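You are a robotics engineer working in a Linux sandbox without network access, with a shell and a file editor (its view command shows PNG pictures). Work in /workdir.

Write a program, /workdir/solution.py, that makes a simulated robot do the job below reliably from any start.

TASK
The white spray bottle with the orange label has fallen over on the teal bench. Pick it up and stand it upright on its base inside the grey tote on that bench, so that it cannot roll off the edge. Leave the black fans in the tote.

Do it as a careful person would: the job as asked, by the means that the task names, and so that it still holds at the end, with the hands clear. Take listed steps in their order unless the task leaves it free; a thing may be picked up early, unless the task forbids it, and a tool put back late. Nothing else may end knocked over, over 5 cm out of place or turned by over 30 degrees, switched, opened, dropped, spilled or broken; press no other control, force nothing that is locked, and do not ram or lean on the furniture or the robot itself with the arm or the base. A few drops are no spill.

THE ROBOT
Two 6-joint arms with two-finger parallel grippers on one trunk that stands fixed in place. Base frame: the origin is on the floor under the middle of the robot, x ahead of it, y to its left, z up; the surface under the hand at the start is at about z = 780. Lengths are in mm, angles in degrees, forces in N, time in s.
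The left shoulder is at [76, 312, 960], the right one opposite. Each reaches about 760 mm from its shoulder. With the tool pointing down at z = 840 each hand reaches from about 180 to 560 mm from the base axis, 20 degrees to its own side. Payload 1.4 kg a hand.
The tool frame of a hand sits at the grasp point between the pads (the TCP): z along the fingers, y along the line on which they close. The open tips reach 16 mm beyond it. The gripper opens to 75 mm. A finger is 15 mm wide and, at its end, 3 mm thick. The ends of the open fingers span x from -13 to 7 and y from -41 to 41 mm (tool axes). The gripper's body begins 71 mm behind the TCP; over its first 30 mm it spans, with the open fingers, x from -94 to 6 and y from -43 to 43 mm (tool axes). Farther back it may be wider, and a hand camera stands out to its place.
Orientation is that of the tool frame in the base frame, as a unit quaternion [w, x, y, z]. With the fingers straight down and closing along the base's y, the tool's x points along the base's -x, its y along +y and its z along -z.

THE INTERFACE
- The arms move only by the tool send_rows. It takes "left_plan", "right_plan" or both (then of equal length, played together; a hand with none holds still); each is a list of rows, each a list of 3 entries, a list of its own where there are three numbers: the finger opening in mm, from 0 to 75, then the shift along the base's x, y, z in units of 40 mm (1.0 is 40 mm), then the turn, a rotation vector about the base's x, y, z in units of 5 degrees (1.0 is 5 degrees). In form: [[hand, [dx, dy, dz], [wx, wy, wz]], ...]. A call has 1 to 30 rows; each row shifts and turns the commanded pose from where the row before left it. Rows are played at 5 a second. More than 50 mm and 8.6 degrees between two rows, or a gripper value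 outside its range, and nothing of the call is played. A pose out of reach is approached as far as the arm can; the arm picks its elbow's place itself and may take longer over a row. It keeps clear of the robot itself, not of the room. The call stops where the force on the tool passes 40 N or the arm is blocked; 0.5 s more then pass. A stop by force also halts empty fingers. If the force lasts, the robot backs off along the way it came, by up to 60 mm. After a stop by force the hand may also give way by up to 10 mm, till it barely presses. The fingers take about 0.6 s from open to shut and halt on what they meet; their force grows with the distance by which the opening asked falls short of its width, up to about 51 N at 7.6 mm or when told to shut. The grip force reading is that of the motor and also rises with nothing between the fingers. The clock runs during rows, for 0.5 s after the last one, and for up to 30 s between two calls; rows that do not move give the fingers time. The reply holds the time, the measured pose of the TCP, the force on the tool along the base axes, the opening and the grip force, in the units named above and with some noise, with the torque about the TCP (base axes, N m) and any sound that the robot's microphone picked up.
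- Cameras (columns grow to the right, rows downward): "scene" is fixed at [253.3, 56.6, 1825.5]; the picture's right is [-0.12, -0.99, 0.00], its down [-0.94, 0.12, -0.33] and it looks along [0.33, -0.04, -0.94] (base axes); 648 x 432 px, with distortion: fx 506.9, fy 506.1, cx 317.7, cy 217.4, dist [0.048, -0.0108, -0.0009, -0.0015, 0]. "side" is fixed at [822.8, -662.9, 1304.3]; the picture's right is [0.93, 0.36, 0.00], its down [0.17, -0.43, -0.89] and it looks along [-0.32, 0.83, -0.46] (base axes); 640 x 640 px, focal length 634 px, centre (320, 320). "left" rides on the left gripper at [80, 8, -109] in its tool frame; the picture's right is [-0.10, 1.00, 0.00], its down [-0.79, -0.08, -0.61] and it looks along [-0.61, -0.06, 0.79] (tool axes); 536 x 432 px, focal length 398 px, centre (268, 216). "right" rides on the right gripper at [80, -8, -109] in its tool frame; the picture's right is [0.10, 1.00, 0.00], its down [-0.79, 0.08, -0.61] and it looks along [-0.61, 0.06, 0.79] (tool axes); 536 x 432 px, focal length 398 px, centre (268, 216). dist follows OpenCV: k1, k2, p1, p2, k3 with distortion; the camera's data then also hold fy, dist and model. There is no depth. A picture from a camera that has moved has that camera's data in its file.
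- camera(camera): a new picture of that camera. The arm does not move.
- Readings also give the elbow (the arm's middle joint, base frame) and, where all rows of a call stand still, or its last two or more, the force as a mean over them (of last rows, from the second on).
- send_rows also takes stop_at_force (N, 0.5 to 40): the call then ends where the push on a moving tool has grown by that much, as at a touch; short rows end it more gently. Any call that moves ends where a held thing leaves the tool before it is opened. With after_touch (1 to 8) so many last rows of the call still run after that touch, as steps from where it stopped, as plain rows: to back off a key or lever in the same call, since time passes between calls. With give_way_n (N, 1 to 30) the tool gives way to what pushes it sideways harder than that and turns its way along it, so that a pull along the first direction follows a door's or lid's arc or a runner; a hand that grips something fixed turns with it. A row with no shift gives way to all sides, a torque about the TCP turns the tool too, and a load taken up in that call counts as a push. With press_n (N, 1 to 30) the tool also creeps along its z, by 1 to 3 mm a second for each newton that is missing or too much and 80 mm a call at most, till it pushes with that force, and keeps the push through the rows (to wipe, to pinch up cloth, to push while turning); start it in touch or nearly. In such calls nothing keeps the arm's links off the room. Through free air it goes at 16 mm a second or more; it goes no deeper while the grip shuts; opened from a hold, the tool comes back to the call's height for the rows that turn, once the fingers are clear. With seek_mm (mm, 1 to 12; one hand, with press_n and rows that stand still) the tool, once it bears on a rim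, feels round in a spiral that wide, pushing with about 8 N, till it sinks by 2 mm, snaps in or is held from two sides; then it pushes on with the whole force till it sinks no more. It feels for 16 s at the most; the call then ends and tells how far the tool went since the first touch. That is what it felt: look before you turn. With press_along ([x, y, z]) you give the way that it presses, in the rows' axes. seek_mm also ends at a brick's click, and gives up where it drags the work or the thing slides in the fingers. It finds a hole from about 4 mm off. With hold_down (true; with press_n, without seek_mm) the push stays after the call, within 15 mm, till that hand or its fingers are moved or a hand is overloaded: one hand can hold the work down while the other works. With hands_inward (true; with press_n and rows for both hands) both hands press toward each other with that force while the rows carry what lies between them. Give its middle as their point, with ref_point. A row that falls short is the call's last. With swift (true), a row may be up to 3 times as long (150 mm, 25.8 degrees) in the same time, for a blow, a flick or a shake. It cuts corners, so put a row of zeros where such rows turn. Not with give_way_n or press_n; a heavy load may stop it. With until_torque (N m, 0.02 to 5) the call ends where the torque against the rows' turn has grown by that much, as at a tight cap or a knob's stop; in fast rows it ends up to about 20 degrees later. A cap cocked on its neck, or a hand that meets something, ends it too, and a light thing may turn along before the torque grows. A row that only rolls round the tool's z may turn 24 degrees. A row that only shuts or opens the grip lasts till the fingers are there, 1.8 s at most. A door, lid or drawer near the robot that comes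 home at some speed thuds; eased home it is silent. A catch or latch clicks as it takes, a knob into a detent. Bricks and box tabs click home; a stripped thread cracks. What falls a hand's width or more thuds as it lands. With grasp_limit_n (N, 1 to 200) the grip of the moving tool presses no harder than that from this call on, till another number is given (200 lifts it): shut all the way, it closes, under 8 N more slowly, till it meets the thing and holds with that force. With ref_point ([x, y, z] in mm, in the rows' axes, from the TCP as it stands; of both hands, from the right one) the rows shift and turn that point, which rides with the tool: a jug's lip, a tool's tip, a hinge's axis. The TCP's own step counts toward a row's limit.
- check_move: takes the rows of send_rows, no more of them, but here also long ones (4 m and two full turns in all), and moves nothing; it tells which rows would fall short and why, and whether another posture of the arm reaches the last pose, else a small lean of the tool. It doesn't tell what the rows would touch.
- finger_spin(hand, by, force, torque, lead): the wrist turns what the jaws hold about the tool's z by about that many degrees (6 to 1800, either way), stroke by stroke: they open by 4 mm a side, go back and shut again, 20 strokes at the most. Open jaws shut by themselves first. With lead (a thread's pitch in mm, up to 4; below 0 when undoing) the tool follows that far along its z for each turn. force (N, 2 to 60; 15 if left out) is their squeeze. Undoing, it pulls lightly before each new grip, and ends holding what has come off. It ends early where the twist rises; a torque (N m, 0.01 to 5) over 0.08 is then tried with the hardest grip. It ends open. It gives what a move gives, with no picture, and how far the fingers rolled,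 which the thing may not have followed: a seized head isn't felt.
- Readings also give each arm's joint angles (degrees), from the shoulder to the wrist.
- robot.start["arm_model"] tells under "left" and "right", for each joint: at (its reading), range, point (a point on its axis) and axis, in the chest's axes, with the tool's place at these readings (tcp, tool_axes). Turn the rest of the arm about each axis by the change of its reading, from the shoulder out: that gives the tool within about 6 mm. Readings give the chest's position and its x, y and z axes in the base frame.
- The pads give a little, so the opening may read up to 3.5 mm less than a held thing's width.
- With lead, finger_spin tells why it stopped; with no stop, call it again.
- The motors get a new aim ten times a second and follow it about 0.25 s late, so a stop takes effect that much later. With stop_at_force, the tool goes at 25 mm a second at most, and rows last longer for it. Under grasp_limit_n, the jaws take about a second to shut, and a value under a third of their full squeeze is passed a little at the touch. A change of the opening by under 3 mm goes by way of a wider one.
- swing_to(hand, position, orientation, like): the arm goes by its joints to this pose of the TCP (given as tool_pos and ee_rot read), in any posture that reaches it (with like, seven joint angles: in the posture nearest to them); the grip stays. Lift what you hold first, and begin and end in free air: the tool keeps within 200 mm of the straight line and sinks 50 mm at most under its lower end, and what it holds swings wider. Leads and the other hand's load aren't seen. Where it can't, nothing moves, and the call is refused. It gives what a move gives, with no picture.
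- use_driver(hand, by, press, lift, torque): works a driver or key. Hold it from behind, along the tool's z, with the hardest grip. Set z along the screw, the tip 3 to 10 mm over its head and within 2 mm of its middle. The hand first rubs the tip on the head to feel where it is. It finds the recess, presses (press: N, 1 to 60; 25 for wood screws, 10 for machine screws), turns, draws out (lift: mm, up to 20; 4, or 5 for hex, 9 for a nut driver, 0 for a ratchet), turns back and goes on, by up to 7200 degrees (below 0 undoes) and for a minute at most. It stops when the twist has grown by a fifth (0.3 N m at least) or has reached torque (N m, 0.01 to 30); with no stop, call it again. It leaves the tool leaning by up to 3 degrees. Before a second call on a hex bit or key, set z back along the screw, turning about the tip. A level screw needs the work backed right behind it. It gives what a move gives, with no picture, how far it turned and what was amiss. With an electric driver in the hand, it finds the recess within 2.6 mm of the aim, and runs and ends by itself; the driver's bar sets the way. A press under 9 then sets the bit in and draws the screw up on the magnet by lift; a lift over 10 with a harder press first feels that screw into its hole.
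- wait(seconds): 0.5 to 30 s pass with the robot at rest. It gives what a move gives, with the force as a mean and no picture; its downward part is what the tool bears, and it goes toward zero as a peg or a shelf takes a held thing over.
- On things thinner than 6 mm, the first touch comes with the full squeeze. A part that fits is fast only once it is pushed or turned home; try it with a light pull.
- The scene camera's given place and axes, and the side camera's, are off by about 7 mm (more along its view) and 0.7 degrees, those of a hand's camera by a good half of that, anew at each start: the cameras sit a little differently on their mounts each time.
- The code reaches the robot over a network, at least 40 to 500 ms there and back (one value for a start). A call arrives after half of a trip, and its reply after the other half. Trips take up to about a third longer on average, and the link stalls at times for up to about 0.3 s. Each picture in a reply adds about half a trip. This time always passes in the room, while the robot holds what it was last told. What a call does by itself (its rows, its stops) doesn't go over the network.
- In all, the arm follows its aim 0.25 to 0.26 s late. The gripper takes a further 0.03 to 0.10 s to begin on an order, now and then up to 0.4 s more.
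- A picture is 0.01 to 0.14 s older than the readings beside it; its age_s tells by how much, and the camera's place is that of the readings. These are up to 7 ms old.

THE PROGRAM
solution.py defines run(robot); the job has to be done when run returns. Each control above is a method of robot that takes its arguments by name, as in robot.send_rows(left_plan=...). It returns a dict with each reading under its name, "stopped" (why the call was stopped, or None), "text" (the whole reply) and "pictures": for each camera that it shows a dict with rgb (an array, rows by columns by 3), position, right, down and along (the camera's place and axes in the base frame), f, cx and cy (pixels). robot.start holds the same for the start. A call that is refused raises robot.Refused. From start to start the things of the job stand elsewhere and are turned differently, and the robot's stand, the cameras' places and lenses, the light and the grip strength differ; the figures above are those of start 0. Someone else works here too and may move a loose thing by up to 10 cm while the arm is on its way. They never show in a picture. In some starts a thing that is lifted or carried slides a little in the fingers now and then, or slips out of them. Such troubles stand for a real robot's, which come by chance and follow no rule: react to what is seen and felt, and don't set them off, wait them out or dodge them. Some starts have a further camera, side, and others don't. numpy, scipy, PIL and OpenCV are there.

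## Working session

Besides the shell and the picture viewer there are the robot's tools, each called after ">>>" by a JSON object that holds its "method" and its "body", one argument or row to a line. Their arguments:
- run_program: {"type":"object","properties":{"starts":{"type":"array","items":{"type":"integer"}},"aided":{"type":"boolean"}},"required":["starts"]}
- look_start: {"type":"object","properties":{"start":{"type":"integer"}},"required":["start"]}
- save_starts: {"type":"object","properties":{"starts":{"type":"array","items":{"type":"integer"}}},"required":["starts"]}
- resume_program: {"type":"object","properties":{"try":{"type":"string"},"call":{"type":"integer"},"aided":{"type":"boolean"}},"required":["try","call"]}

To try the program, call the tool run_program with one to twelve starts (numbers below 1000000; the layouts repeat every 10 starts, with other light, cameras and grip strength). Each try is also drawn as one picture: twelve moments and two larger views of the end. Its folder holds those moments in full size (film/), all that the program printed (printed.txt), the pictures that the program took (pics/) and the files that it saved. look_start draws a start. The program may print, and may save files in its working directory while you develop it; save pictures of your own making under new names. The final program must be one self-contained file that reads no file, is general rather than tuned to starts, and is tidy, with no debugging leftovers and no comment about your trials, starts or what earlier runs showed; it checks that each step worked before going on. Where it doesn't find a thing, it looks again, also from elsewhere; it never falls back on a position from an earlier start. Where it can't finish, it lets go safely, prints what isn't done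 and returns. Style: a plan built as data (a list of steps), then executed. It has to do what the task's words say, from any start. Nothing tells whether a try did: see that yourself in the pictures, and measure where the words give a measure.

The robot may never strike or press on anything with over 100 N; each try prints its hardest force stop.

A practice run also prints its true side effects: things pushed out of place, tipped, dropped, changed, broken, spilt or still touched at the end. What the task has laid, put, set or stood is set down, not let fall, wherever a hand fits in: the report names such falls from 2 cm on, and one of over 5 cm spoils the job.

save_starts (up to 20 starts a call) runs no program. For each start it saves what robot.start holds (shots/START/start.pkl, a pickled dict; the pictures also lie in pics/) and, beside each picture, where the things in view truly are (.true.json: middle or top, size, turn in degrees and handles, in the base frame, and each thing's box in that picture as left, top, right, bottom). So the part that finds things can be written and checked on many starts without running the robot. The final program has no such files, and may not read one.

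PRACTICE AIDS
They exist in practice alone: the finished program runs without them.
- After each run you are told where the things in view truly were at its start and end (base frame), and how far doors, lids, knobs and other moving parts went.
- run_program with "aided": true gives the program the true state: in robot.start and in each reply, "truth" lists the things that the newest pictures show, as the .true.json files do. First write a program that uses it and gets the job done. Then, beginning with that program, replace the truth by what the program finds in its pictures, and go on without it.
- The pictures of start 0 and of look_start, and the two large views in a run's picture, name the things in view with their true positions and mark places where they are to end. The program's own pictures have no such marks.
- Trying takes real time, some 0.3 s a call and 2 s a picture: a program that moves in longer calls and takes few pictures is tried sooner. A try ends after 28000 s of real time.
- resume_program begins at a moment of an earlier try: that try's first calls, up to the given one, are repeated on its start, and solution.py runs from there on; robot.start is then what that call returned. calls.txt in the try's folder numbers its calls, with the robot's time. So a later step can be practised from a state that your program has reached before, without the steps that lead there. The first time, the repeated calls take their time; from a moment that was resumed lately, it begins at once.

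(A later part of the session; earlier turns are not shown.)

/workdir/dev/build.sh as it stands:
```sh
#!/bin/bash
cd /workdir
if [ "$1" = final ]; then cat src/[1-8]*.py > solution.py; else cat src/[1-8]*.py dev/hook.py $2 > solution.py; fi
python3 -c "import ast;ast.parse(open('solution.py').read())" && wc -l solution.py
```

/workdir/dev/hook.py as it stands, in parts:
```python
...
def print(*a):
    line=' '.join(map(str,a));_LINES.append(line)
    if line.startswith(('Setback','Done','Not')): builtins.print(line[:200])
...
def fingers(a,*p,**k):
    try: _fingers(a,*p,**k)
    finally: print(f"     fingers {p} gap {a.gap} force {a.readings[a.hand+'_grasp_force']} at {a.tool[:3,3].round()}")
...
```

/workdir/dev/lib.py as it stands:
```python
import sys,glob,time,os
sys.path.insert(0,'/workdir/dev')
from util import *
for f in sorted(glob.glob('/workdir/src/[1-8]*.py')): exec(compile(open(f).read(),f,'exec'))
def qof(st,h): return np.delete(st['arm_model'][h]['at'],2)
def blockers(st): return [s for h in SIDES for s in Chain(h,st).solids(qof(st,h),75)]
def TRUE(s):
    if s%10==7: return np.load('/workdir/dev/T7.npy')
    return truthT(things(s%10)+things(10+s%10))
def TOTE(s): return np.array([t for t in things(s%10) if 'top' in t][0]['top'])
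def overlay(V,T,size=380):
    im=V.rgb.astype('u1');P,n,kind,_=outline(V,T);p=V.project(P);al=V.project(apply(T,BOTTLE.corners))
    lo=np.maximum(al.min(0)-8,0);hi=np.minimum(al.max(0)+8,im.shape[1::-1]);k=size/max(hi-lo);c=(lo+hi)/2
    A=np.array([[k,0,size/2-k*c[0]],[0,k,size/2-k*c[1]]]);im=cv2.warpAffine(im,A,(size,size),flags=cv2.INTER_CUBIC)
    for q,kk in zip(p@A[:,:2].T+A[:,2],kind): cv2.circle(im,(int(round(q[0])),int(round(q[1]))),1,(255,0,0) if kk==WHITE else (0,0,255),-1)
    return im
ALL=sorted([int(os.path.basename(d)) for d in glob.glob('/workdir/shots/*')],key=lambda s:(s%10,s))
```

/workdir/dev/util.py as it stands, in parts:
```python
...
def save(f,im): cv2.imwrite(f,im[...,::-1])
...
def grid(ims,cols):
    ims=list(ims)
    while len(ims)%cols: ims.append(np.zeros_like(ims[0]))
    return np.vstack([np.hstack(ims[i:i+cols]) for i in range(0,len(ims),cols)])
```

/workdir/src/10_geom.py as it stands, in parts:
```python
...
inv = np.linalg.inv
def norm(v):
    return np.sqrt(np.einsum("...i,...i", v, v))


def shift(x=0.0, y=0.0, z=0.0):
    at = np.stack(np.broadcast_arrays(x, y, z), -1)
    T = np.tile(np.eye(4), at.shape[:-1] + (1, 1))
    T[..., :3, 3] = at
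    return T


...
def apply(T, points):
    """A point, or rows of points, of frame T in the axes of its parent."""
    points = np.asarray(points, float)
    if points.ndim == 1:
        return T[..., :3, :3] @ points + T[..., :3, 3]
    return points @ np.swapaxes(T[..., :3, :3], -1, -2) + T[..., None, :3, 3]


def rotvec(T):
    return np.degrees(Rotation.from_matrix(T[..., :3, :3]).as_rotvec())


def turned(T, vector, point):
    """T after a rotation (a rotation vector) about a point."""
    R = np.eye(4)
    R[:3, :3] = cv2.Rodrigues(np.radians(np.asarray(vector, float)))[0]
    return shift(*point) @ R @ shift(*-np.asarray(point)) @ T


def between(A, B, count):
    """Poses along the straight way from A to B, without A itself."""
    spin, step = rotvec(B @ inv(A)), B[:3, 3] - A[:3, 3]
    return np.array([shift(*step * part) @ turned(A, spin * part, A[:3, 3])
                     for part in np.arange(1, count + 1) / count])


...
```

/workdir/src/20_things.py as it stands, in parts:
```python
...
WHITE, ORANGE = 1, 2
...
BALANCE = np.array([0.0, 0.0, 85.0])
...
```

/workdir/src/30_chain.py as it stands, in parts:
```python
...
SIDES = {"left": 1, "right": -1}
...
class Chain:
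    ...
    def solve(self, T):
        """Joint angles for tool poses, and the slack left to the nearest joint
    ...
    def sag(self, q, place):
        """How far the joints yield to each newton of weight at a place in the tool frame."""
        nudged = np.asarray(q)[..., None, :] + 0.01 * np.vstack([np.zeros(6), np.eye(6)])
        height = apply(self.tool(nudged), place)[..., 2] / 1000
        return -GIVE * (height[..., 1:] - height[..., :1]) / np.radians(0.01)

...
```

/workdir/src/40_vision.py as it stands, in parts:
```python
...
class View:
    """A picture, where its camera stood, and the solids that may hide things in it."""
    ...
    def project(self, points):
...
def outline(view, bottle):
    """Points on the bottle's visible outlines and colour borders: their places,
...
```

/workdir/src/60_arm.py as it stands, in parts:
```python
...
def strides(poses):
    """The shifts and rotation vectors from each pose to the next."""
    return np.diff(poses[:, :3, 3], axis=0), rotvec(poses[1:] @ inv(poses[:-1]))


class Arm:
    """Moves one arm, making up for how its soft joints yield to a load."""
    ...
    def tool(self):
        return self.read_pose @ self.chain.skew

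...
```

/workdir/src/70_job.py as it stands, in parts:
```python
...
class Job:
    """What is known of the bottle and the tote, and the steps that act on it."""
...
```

```bash
cd /workdir; cut -c1-215 runs/008_start6/dev.txt | sed -n 4,62p
```

```text
   look True scene tote (array([786., 144.]), 0.0, [[841.0, 146.0], [856.0, 266.0], [856.0, 23.0]]) bottle [534. 195. 838.] up [-57.  -1.   0.] yaw -86 | err head [ 2. -7. -0.] base [ 2. -5.  4.] rot [ 0.4 -1.1  0.4
   way 0.71 left seat [ -2.   0. 255.] az 0 ang 260.0->130.0 end [514. 195. 780.] up [-0. -0. 57.] yaw -6 top 838 lean 6 2s
Step: go near the bottle
     fingers (75.0,) gap 75.0 force 0.0 at [ 309.  474. 1144.]
     move l t=49.2 n=2 w=0.0 at [261. 176. 954.] err [ 0.5 -0.5  5.8] [-0.3 -1.1 -0.3] dq [ 0.3 -1.  -0.4  0.4  0.3 -0.1] gap 75.0 F [2.0, -0.7, 1.9]
Step: check that it is still there
Step: close in on it
     sight a=0.91 moved [16.   0.8  4.2] [ 0.6 -2.  -4.4] tcp_b [112.3  -2.1 285.2] z_b [-56.6  -0.2  -8.7] | err head [18. -7.  4.] base [ 18. -24.  17.] rot [ 0.9 -3.  -4. ] true tilt 88.6
     move l t=52.8 n=8 w=0.0 at [282. 185. 894.] err [ 0.6 -1.3  1.5] [-0.  -0.1  0.4] dq [ 0.1  0.1 -0.4  0.4  0.1  0.6] gap 75.0 F [-1.3, -1.5, 1.5]
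     sight a=0.79 moved [-1.6  1.  -2. ] [ 0.3 -1.3  0.2] tcp_b [ 54.1  -1.6 260.9] z_b [-56.6  -0.3  -8.8] | err head [12. -4.  1.] base [12. -1. 11.] rot [ 0.7 -2.3  0.6] true tilt 88.6
     move l t=55.5 n=8 w=0.0 at [289. 192. 841.] err [ 1.6 -0.9  0.3] [ 0.   0.2 -0.3] dq [-0.   0.5 -0.6  0.3 -0.1 -0.3] gap 75.0 F [-0.3, -0.8, 2.0]
     sight a=0.87 moved [-0.1 -0.7  0.6] [0.1 0.8 0. ] tcp_b [  0.7  -0.3 253.9] z_b [-56.3  -0.1 -10.6] | err head [11. -5.  1.] base [11. -3.  2.] rot [ 0.5 -0.2  0.5] true tilt 88.6
     skew [ 0.2  2.8 -4. ] offs [[8.0, 2.0, 1.0], [0.0, 0.0, 0.0]] miss [ 1.6 -0.2 -0.3]
Step: pinch the bottle lightly
     fingers (0, 20) gap 31.2 force 19.3 at [288. 194. 839.]
Setback: the fingers shut on 31 mm, not on their seat
     fingers (75.0,) gap 75.3 force 0.1 at [288. 194. 839.]
     move l t=64.7 n=8 w=0.0 at [265. 183. 940.] err [-3.8  2.1 -6.4] [0.5 1.  0. ] dq [-0.   0.3  1.2 -0.4 -0.2 -0. ] gap 75.3 F [0.5, -0.7, -2.3]
     move l t=70.7 n=2 w=0.0 at [ 313.  472. 1153.] err [ 3.5 -2.4  5.1] [ 0.6 -0.9 -0.1] dq [ 0.9 -0.1 -0.6 -0.3  0.5  0.7] gap 75.3 F [1.3, -0.1, 0.4]
   look True scene tote (array([794., 146.]), 0.0, [[846.0, 151.0], [864.0, 271.0], [864.0, 25.0]]) bottle [542. 198. 838.] up [-57.  -1.   0.] yaw -87 | err head [10. -5. -0.] base [10. -3.  5.] rot [ 0.5 -1.2  0.5
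   way 0.70 left seat [ -2.   0. 255.] az 0 ang 260.0->132.5 end [522. 197. 780.] up [-0. -0. 57.] yaw -6 top 838 lean 6 2s
Step: go near the bottle
     fingers (75.0,) gap 75.3 force 0.0 at [ 313.  473. 1152.]
     move l t=93.4 n=2 w=0.0 at [269. 180. 951.] err [0.5 0.7 3.3] [-0.4 -0.   0.2] dq [-0.4 -0.3 -0.5  0.5 -0.4 -0.2] gap 75.3 F [0.2, 0.0, 1.4]
Step: check that it is still there
Step: close in on it
     sight a=0.92 moved [2.7 0.  3. ] [-0.5  0.5 -0. ] tcp_b [109.3  -0.2 277.8] z_b [-56.3   0.1 -10.4] | err head [13. -5.  3.] base [13. -3.  6.] rot [ 0.  -0.7  0.4] true tilt 88.6
     move l t=96.8 n=8 w=0.0 at [283. 186. 893.] err [ 0.4 -1.1  0.6] [ 0.1 -0.9  0.5] dq [ 0.5 -0.4  0.3 -0.4  0.7  0.9] gap 75.3 F [-1.1, -1.3, 3.0]
     sight a=0.81 moved [-2.1 -0.2 -0.7] [ 0.2 -0.2  0.1] tcp_b [ 51.7  -0.6 261.5] z_b [-56.3   0.  -10.6] | err head [12. -4.  2.] base [12. -2.  8.] rot [ 0.7 -1.4  0.5] true tilt 88.6
     move l t=99.1 n=8 w=0.0 at [288. 194. 841.] err [-0.5  1.2 -1.2] [ 0.5  0.2 -0.4] dq [ 0.1  0.3 -0.   0.1  0.3 -0.4] gap 75.3 F [-1.4, 0.9, 2.1]
     sight a=0.88 moved [-1.4 -0.4 -1.9] [ 0.1 -0.2 -0.1] tcp_b [  1.5   1.6 254.5] z_b [-56.5   0.4  -9.6] | err head [10. -5.  0.] base [10. -3.  7.] rot [ 0.6 -1.4  0.3] true tilt 88.6
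     skew [-0.   2.7 -4.1] offs [[8.0, 2.0, 2.0], [0.0, 0.0, 0.0]] miss [0.9 1.6 0.7]
Step: pinch the bottle lightly
     fingers (0, 20) gap 24.1 force 20.6 at [284. 194. 841.]
     sight a=0.99 moved [-0.7  0.5  1.8] [-0.3  0.5  0.1] tcp_b [ -0.9   0.9 257.9] z_b [-56.6   0.4  -8.8] | err head [10. -5.  2.] base [10. -3.  5.] rot [ 0.7 -0.7  0.5] true tilt 88.5
Step: tip it up
     move l t=113.3 n=15 w=0.0 at [ 515.  200. 1036.] err [-2.   1.5 -1.2] [ 0.4 -0.4 -0.2] dq [-0.  -0.7  1.3 -0.9  0.1 -0.5] gap 24.3 F [-4.5, 1.2, -2.2]
Step: check that it stands
     sight a=0.94 moved [11.8 -2.  16.5] [-0.4 -1.9 -0.5] tcp_b [-16.7   0.6 241.1] z_b [ 40.9   0.5 -40.1] | err head [ 6. -4. 15.] base [11. -1. 16.] rot [ 0.6 -1.3  1.3] true tilt 1.2
     observe [536. 192. 795.] up [-1.  1. 57.] yaw -8 skew [ 1.9  3.8 -3.9] offs [[1.0, 1.0, 0.0], [14.0, 2.0, 8.0]] tote [787. 146.] | err head [ 6. -4. 15.] base [ 6. -5. 15.] rot [-0.3 -0.  -0.3] true tilt 1.2
     move l t=116.1 n=8 w=0.0 at [ 520.  196. 1035.] err [ 0.9  0.3 15.6] [-0.9 -1.6 -0.2] dq [-0.3 -1.1 -1.2  0.6 -0.7  0. ] gap 24.3 F [-7.2, 2.5, 1.2]
     sight a=0.93 moved [0.5 0.1 0.1] [0.2 1.6 0. ] tcp_b [-16.8   0.5 240.5] z_b [ 42.    0.5 -38.9] | err head [ 5. -5. 14.] base [ 7. -9. 14.] rot [-0.8 -0.4 -0.4] true tilt 0.5
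     observe [535. 190. 794.] up [ 0.  1. 57.] yaw -8 skew [ 1.6  4.1 -4. ] offs [[1.0, -1.0, -1.0], [14.0, 0.0, 7.0]] tote [786. 144.] | err head [ 5. -5. 14.] base [ 6. -8. 14.] rot [-0.7 -0.1 -0.2] true tilt 0.5
     move l t=118.8 n=8 w=0.0 at [ 531.  191. 1036.] err [12.4 -1.7 17.2] [-0.8 -3.5  0.3] dq [-0.1  0.2 -1.8 -2.   0.2 -0.1] gap 24.3 F [0.9, 0.2, 9.0]
     sight a=0.99 moved [ 1.  -0.1 -0.4] [0.7 6.4 0.2] tcp_b [-16.    0.5 239.3] z_b [ 46.1   0.4 -34. ] | err head [ 4. -7. 14.] base [ 5. -9. 14.] rot [-0.5 -0.1  0.3] true tilt 3.1
     observe [534. 189. 796.] up [ 3. -0. 57.] yaw -8 skew [ 2.   4.3 -3.5] offs [[-1.0, -2.0, -3.0], [13.0, -1.0, 6.0]] tote [784. 143.] | err head [ 4. -7. 14.] base [ 4. -8. 14.] rot [-0.2  0.1 -0.3] true tilt 3.
     move l t=122.3 n=8 w=0.0 at [ 530.  190. 1035.] err [12.3 -2.5 17.9] [-0.9 -4.1  0.3] dq [ 0.   0.1 -1.  -3.2  0.4 -0.1] gap 24.3 F [1.5, 0.2, 9.5]
     sight a=0.98 moved [1.7 0.4 0.3] [0.9 7.5 0.2] tcp_b [-15.5   0.  237.2] z_b [ 50.2   0.2 -27.6] | err head [ 2. -6. 15.] base [  2. -10.  15.] rot [-1.  -0.1 -0.3] true tilt 3.6
     observe [532. 189. 797.] up [ 3. -0. 57.] yaw -8 skew [ 2.1  4.4 -3.1] offs [[-3.0, -3.0, -4.0], [11.0, -1.0, 8.0]] tote [781. 142.] | err head [ 2. -6. 15.] base [ 2. -9. 15.] rot [-0.7 -0.1 -0.7] true tilt 3.
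     move l t=126.1 n=8 w=0.0 at [ 524.  190. 1033.] err [ 7.7 -1.1 17.9] [-0.8 -3.8  0.6] dq [ 0.2 -0.5 -0.5 -3.   0.9 -0. ] gap 24.3 F [0.2, 0.4, 9.4]
Setback: the bottle does not come to stand on its base
     move l t=137.4 n=48 w=0.0 at [247. 202. 841.] err [-36.7   8.3   0.6] [ 3.2  8.1 -2.6] dq [ 1.9  0.5  0.5  7.5 -1.3 -0.6] gap 23.9 F [3.8, -2.9, 6.2]
```

```bash
cd /workdir; cat > dev/x1.py <<'E'

_send=Arm.send
def send(a,shifts,turns,**k):
    if not hasattr(a,'cmd'): a.cmd=a.tool
    for s,t in zip(shifts,turns): a.cmd=shift(*s)@turned(a.cmd,t,a.cmd[:3,3])
    pre=a.cmd.copy()
    try: _send(a,shifts,turns,**k)
    finally:
        if a.opening==0:
            D=a.chain.solve(pre)[0]-a.q
            print(f"   DEV rows {len(shifts)} {k} lag {(pre-a.tool)[:3,3]} {norm((pre-a.tool)[:3,3]):.0f} rot {norm(rotvec(pre@inv(a.tool))):.1f} dq {D} z {a.tool[2,3]:.0f} stop {a.readings['stopped']}")
        if a.readings['stopped']: a.cmd=a.tool
Arm.send=send
_al=Job.align_hand
Job.align_hand=lambda j,seen,actual:seen
def lift(j):
    a=j.arm;a.load_place=apply(inv(a.tool)@j.bottle,BALANCE);q0=a.q;T0=a.tool
    def go(w,dz,**k):
        q=a.chain.solve(shift(z=dz)@T0)[0];G=a.chain.tool(q-w*a.chain.sag(q,a.load_place))
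        n=int(norm((G-a.cmd)[:3,3])/12)+1
        a.send(*strides(np.concatenate([a.cmd[None],between(a.cmd,G,n)])),**k)
    for k in ({},{'swift':True},{'give_way_n':30}):
        try:
            for w,dz in ((5.5,0),(6.2,0),(6.8,0),(7.4,0),(8,0),(8,12),(8,25),(8,35)):
                go(w,dz);a.send(*np.zeros((2,7,3)),**k)
            a.readings=j.robot.wait(seconds=2);print('wait',a.readings['stopped'],a.tool[2,3])
        except Setback as e: print('trip',e)
        go(0,0)
    a.fingers(75);raise SystemExit
Job.lift=lift
E
dev/build.sh dev dev/x1.py; cat > dev/ov.py <<'E'
from lib import *
import pickle
def load(run): return pickle.load(open(f'/workdir/runs/{run}/log.pkl','rb'))
def mkview(e):
    V=View(e['picture'],np.eye(4),e['blockers']);V.eye=e['eye'];V.axes=e['axes'];return V
def full(V,T,k=.62):
    im=V.rgb.astype('u1').copy()
    if T is not None:
        P,n,kind,_=outline(V,T)
        for q,kk in zip(V.project(P),kind): cv2.circle(im,(int(round(q[0])),int(round(q[1]))),1,(255,0,0) if kk==WHITE else (0,0,255),-1)
    return cv2.resize(im,(int(536*k),int(432*k)),interpolation=cv2.INTER_AREA)
if __name__=='__main__':
    ims=[]
    for a in sys.argv[1:]:
        run,ids=a.split(':');L=load(run)
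        if ids=='': print([(i,e['camera'][:2],e['step'][:7],round(e.get('share',-1),2)) for i,e in enumerate(L) if e['camera'] in SIDES]);continue
        for i in ids.split(','):
            e=L[int(i)];V=mkview(e);T=e.get('fit',e['guess'])
            ims.append(full(V,T) if e['camera'] in SIDES else cv2.resize(overlay(V,T,332),(332,267)))
    if ims: save('/tmp/m.png',grid(ims,3))
E
cd dev; python3 ov.py 008_start6: 008_start7:
```

```text
1476 solution.py
[(3, 'le', 'close_i', 0.91), (4, 'le', 'close_i', 0.79), (5, 'le', 'close_i', 0.87), (8, 'le', 'close_i', 0.92), (9, 'le', 'close_i', 0.81), (10, 'le', 'close_i', 0.88), (11, 'le', 'pinch', 0.99), (12, 'le', 'steady', 0.94), (15, 'le', 'steady', 0.93), (18, 'le', 'steady', 0.99), (21, 'le', 'steady', 0.98)]
[(3, 'le', 'close_i', 0.13), (6, 'le', 'close_i', 0.14), (9, 'le', 'close_i', 0.13), (12, 'le', 'close_i', 0.12), (15, 'le', 'close_i', 0.11), (18, 'le', 'close_i', 0.09), (21, 'le', 'close_i', 0.17), (24, 'le', 'close_i', 0.88), (25, 'le', 'close_i', 0.97), (26, 'le', 'close_i', 0.68), (27, 'le', 'close_i', 0.93), (28, 'le', 'close_i', 0.95)]
```

>>> {"method": "run_program", "body": {
  "starts": [5],
  "aided": true
}}

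```text
start 5: the program ran to its end; ended at 149 s after 70 calls; force stops 0; side effects: spray is still touched; picture: runs/009_start5/film.png
truly, at the start (base frame, mm): spray bottle middle [612.0, 150.0, 915.0], turned 0.0 degrees; grey fan tote 3 top [780.0, -114.0, 784.0], turned 0.0 degrees; spare fan middle [837.0, -112.0, 793.0], turned 45.0 degrees; spray bottle trigger middle [576.0, 150.0, 1005.0], turned to -0.0 degrees (shut 0.0, open 20.0)
truly, at the end (base frame, mm): spray bottle middle [585.0, 168.0, 920.0], turned 0.0 degrees; grey fan tote 3 top [780.0, -114.0, 784.0], turned 0.0 degrees; spare fan middle [837.0, -112.0, 793.0], turned 45.0 degrees; spray bottle trigger middle [561.0, 172.0, 1014.0], turned to -0.0 degrees (shut 0.0, open 20.0); spare fan middle [852.0, 7.0, 793.0], turned 95.0 degrees; grey fan tote 3 middle [780.0, -114.0, 840.0], turned 90.0 degrees; cylinder head middle [850.0, 436.0, 794.0], turned 0.0 degrees
truly, parts that move: spray bottle trigger turns from 0 (shut) to 20 (open) degrees: -0 at the start, -0 to -0 on the way, -0 at the end
```

```bash
cd /workdir; ls runs; grep -E "DEV|trip|wait" runs/009_start5/dev.txt | head -100; cat dev/x1.py
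```

```text
004_start0
005_start0
005_start6
006_start0
006_start10
006_start20
006_start30
007_start0
008_start5
008_start6
008_start7
009_start5
   DEV rows 4 {'grasp_limit_n': 200.0} lag [ 2.   1.5 -3.1] 4 rot 0.4 dq [-0.3  0.5 -0.2 -0.1 -0.5 -0.2] z 1018 stop None
   DEV rows 6 {} lag [ 5.1 -0.6 60.9] 61 rot 10.4 dq [-0.1 -2.1 -1.8 -6.6  0.  -0.2] z 1020 stop None
   DEV rows 7 {} lag [ 5.3 -0.1 60.7] 61 rot 10.3 dq [-0.1 -2.1 -1.9 -6.4  0.  -0.2] z 1020 stop None
   DEV rows 1 {} lag [ 5.2  1.  68.3] 69 rot 11.7 dq [-0.2 -2.3 -1.9 -7.5  0.2 -0.3] z 1021 stop None
   DEV rows 7 {} lag [ 5.4  0.1 68.6] 69 rot 11.7 dq [-0.2 -2.3 -2.1 -7.4  0.  -0.3] z 1021 stop None
   DEV rows 1 {} lag [ 4.6 -0.5 75.4] 76 rot 12.8 dq [-0.  -2.6 -2.2 -8.2  0.3 -0.4] z 1021 stop None
   DEV rows 7 {} lag [ 4.8 -0.1 75.2] 75 rot 12.8 dq [-0.1 -2.6 -2.1 -8.2  0.1 -0.3] z 1021 stop None
   DEV rows 1 {} lag [ 4.6 -0.4 81.9] 82 rot 13.9 dq [-0.1 -2.8 -2.3 -8.9 -0.2 -0.2] z 1021 stop None
   DEV rows 7 {} lag [ 4.8  0.1 81.9] 82 rot 13.9 dq [-0.2 -2.8 -2.4 -8.9 -0.1 -0.3] z 1021 stop None
   DEV rows 1 {} lag [ 4.8  0.3 88.3] 88 rot 15.1 dq [-0.2 -2.9 -2.6 -9.7 -0.  -0.3] z 1022 stop None
   DEV rows 7 {} lag [ 4.6 -0.2 88.6] 89 rot 15.1 dq [-0.1 -3.  -2.6 -9.6 -0.  -0.3] z 1022 stop None
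   DEV rows 2 {} lag [  3.   -0.8 100.3] 100 rot 15.9 dq [-0.  -4.  -3.2 -8.8 -0.  -0.2] z 1022 stop None
   DEV rows 7 {} lag [  3.1  -0.5 100. ] 100 rot 15.9 dq [-0.1 -4.  -3.1 -8.9 -0.1 -0.2] z 1023 stop None
   DEV rows 2 {} lag [  3.8  -0.6 105.7] 106 rot 16.9 dq [-0.  -3.8 -3.8 -9.4  0.1 -0.2] z 1030 stop None
   DEV rows 7 {} lag [  3.7  -0.5 105.4] 105 rot 16.8 dq [-0.1 -3.9 -3.7 -9.3 -0.  -0.3] z 1031 stop None
   DEV rows 1 {} lag [  1.3  -0.1 105.6] 106 rot 16.9 dq [-0.  -4.1 -3.4 -9.5 -0.1 -0.2] z 1041 stop None
   DEV rows 7 {} lag [  1.3   0.3 105.6] 106 rot 16.8 dq [-0.  -4.1 -3.3 -9.5  0.  -0.3] z 1041 stop None
wait None 1041.7
   DEV rows 11 {} lag [ 5.3 -1.6 -1.6] 6 rot 1.8 dq [-0.1  1.5 -0.5 -2.3 -0.2  0.8] z 1020 stop None
   DEV rows 6 {} lag [ 9.6 -3.5 59.1] 60 rot 11.8 dq [-0.1 -0.7 -2.2 -8.6 -0.3  0.5] z 1022 stop None
   DEV rows 7 {'swift': True} lag [ 9.5 -3.5 59.2] 60 rot 11.8 dq [-0.1 -0.8 -2.2 -8.6 -0.3  0.5] z 1022 stop None
   DEV rows 1 {} lag [ 9.  -3.3 66.9] 68 rot 12.8 dq [-0.1 -1.2 -2.5 -9.  -0.1  0.5] z 1022 stop None
   DEV rows 7 {'swift': True} lag [ 8.9 -3.3 67. ] 68 rot 12.8 dq [-0.1 -1.2 -2.4 -8.9 -0.3  0.6] z 1022 stop None
   DEV rows 1 {} lag [ 8.5 -3.5 73.6] 74 rot 13.9 dq [-0.  -1.4 -2.6 -9.8 -0.2  0.4] z 1023 stop None
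   DEV rows 7 {'swift': True} lag [ 8.5 -3.3 73.8] 74 rot 14.0 dq [-0.1 -1.4 -2.6 -9.8 -0.1  0.4] z 1022 stop None
   DEV rows 1 {} lag [ 8.1 -3.3 79.7] 80 rot 15.0 dq [ -0.1  -1.7  -2.7 -10.4  -0.4   0.4] z 1024 stop None
   DEV rows 7 {'swift': True} lag [ 8.  -3.1 80.1] 81 rot 15.0 dq [ -0.1  -1.7  -2.7 -10.3  -0.2   0.4] z 1023 stop None
   DEV rows 1 {} lag [ 6.9 -2.9 83.7] 84 rot 15.4 dq [ -0.1  -1.9  -2.9 -10.4  -0.2   0.4] z 1026 stop None
   DEV rows 7 {'swift': True} lag [ 6.8 -2.9 83.8] 84 rot 15.4 dq [ -0.   -2.   -2.9 -10.4  -0.2   0.4] z 1026 stop None
   DEV rows 2 {} lag [ 4.4 -2.  93.6] 94 rot 15.7 dq [-0.  -3.1 -3.2 -9.2 -0.1  0.3] z 1029 stop None
   DEV rows 7 {'swift': True} lag [ 4.4 -1.8 93.5] 94 rot 15.7 dq [-0.1 -3.1 -3.2 -9.3 -0.1  0.3] z 1029 stop None
   DEV rows 2 {} lag [  2.1  -1.  105.7] 106 rot 16.8 dq [-0.1 -4.3 -3.4 -8.9 -0.3  0.4] z 1030 stop None
   DEV rows 7 {'swift': True} lag [  2.   -1.  105.3] 105 rot 16.7 dq [-0.  -4.3 -3.5 -8.8 -0.2  0.3] z 1031 stop None
   DEV rows 1 {} lag [  0.9  -0.5 103.3] 103 rot 16.5 dq [-0.  -4.1 -3.4 -9.  -0.   0.3] z 1043 stop None
   DEV rows 7 {'swift': True} lag [  0.9  -0.4 102.9] 103 rot 16.5 dq [-0.1 -4.1 -3.3 -8.9 -0.2  0.4] z 1043 stop None
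wait None 1044.0
   DEV rows 11 {} lag [ 4.4 -1.7 -2.7] 5 rot 1.7 dq [-0.1  1.4 -0.3 -2.1 -0.   1. ] z 1021 stop None
   DEV rows 6 {} lag [ 9.1 -4.  58.4] 59 rot 11.5 dq [-0.  -0.8 -2.3 -8.1 -0.1  0.7] z 1023 stop None
   DEV rows 7 {'give_way_n': 30} lag [ 9.  -4.  58.5] 59 rot 11.5 dq [-0.  -0.8 -2.3 -8.1 -0.1  0.7] z 1023 stop None
   DEV rows 1 {} lag [ 8.2 -3.5 66.6] 67 rot 12.3 dq [-0.1 -1.4 -2.6 -8.1 -0.2  0.6] z 1023 stop None
   DEV rows 7 {'give_way_n': 30} lag [ 8.1 -3.5 66.6] 67 rot 12.3 dq [-0.  -1.4 -2.6 -8.1 -0.1  0.7] z 1023 stop None
   DEV rows 1 {} lag [ 7.7 -3.9 73.1] 74 rot 13.4 dq [ 0.  -1.6 -2.7 -8.8 -0.2  0.5] z 1023 stop None
   DEV rows 7 {'give_way_n': 30} lag [ 7.8 -3.4 73.3] 74 rot 13.5 dq [-0.  -1.6 -2.7 -8.9 -0.2  0.5] z 1023 stop None
   DEV rows 1 {} lag [ 7.3 -2.2 80.1] 80 rot 14.3 dq [-0.1 -2.  -2.9 -9.3 -0.1  0.2] z 1023 stop None
   DEV rows 7 {'give_way_n': 30} lag [ 7.2 -2.9 79.9] 80 rot 14.3 dq [-0.  -2.  -2.9 -9.3 -0.1  0.3] z 1023 stop None
   DEV rows 1 {} lag [ 6.2 -2.6 85.1] 85 rot 15.0 dq [-0.  -2.3 -3.  -9.7 -0.2  0.2] z 1025 stop None
   DEV rows 7 {'give_way_n': 30} lag [ 6.2 -2.5 85.3] 86 rot 15.0 dq [-0.  -2.3 -3.  -9.6 -0.2  0.2] z 1025 stop None
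   DEV rows 2 {} lag [ 4.8 -2.3 98. ] 98 rot 15.7 dq [-0.  -3.5 -3.7 -8.5 -0.3  0.1] z 1025 stop None
   DEV rows 7 {'give_way_n': 30} lag [ 4.7 -2.5 97.6] 98 rot 15.7 dq [ 0.  -3.4 -3.7 -8.5 -0.1  0.2] z 1025 stop None
   DEV rows 2 {} lag [  3.1  -2.3 103.6] 104 rot 16.3 dq [ 0.1 -3.9 -4.  -8.4 -0.   0.1] z 1032 stop None
   DEV rows 7 {'give_way_n': 30} lag [  3.2  -2.  103. ] 103 rot 16.3 dq [ 0.  -3.8 -3.9 -8.5 -0.1  0.1] z 1033 stop None
   DEV rows 1 {} lag [  2.2  -1.6 103.1] 103 rot 16.3 dq [ 0.1 -3.8 -3.9 -8.6 -0.1  0.1] z 1043 stop None
   DEV rows 7 {'give_way_n': 30} lag [  2.1  -1.6 102.8] 103 rot 16.2 dq [ 0.1 -3.8 -3.9 -8.5 -0.   0.2] z 1044 stop None
wait None 1044.0
   DEV rows 11 {} lag [ 4.9 -3.  -2.8] 6 rot 1.3 dq [-0.   1.4 -0.7 -1.4 -0.2  0.9] z 1021 stop None

_send=Arm.send
def send(a,shifts,turns,**k):
    if not hasattr(a,'cmd'): a.cmd=a.tool
    for s,t in zip(shifts,turns): a.cmd=shift(*s)@turned(a.cmd,t,a.cmd[:3,3])
    pre=a.cmd.copy()
    try: _send(a,shifts,turns,**k)
    finally:
        if a.opening==0:
            D=a.chain.solve(pre)[0]-a.q
            print(f"   DEV rows {len(shifts)} {k} lag {(pre-a.tool)[:3,3]} {norm((pre-a.tool)[:3,3]):.0f} rot {norm(rotvec(pre@inv(a.tool))):.1f} dq {D} z {a.tool[2,3]:.0f} stop {a.readings['stopped']}")
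        if a.readings['stopped']: a.cmd=a.tool
Arm.send=send
_al=Job.align_hand
Job.align_hand=lambda j,seen,actual:seen
def lift(j):
    a=j.arm;a.load_place=apply(inv(a.tool)@j.bottle,BALANCE);q0=a.q;T0=a.tool
    def go(w,dz,**k):
        q=a.chain.solve(shift(z=dz)@T0)[0];G=a.chain.tool(q-w*a.chain.sag(q,a.load_place))
        n=int(norm((G-a.cmd)[:3,3])/12)+1
        a.send(*strides(np.concatenate([a.cmd[None],between(a.cmd,G,n)])),**k)
    for k in ({},{'swift':True},{'give_way_n':30}):
        try:
            for w,dz in ((5.5,0),(6.2,0),(6.8,0),(7.4,0),(8,0),(8,12),(8,25),(8,35)):
                go(w,dz);a.send(*np.zeros((2,7,3)),**k)
            a.readings=j.robot.wait(seconds=2);print('wait',a.readings['stopped'],a.tool[2,3])
        except Setback as e: print('trip',e)
        go(0,0)
    a.fingers(75);raise SystemExit
Job.lift=lift
```

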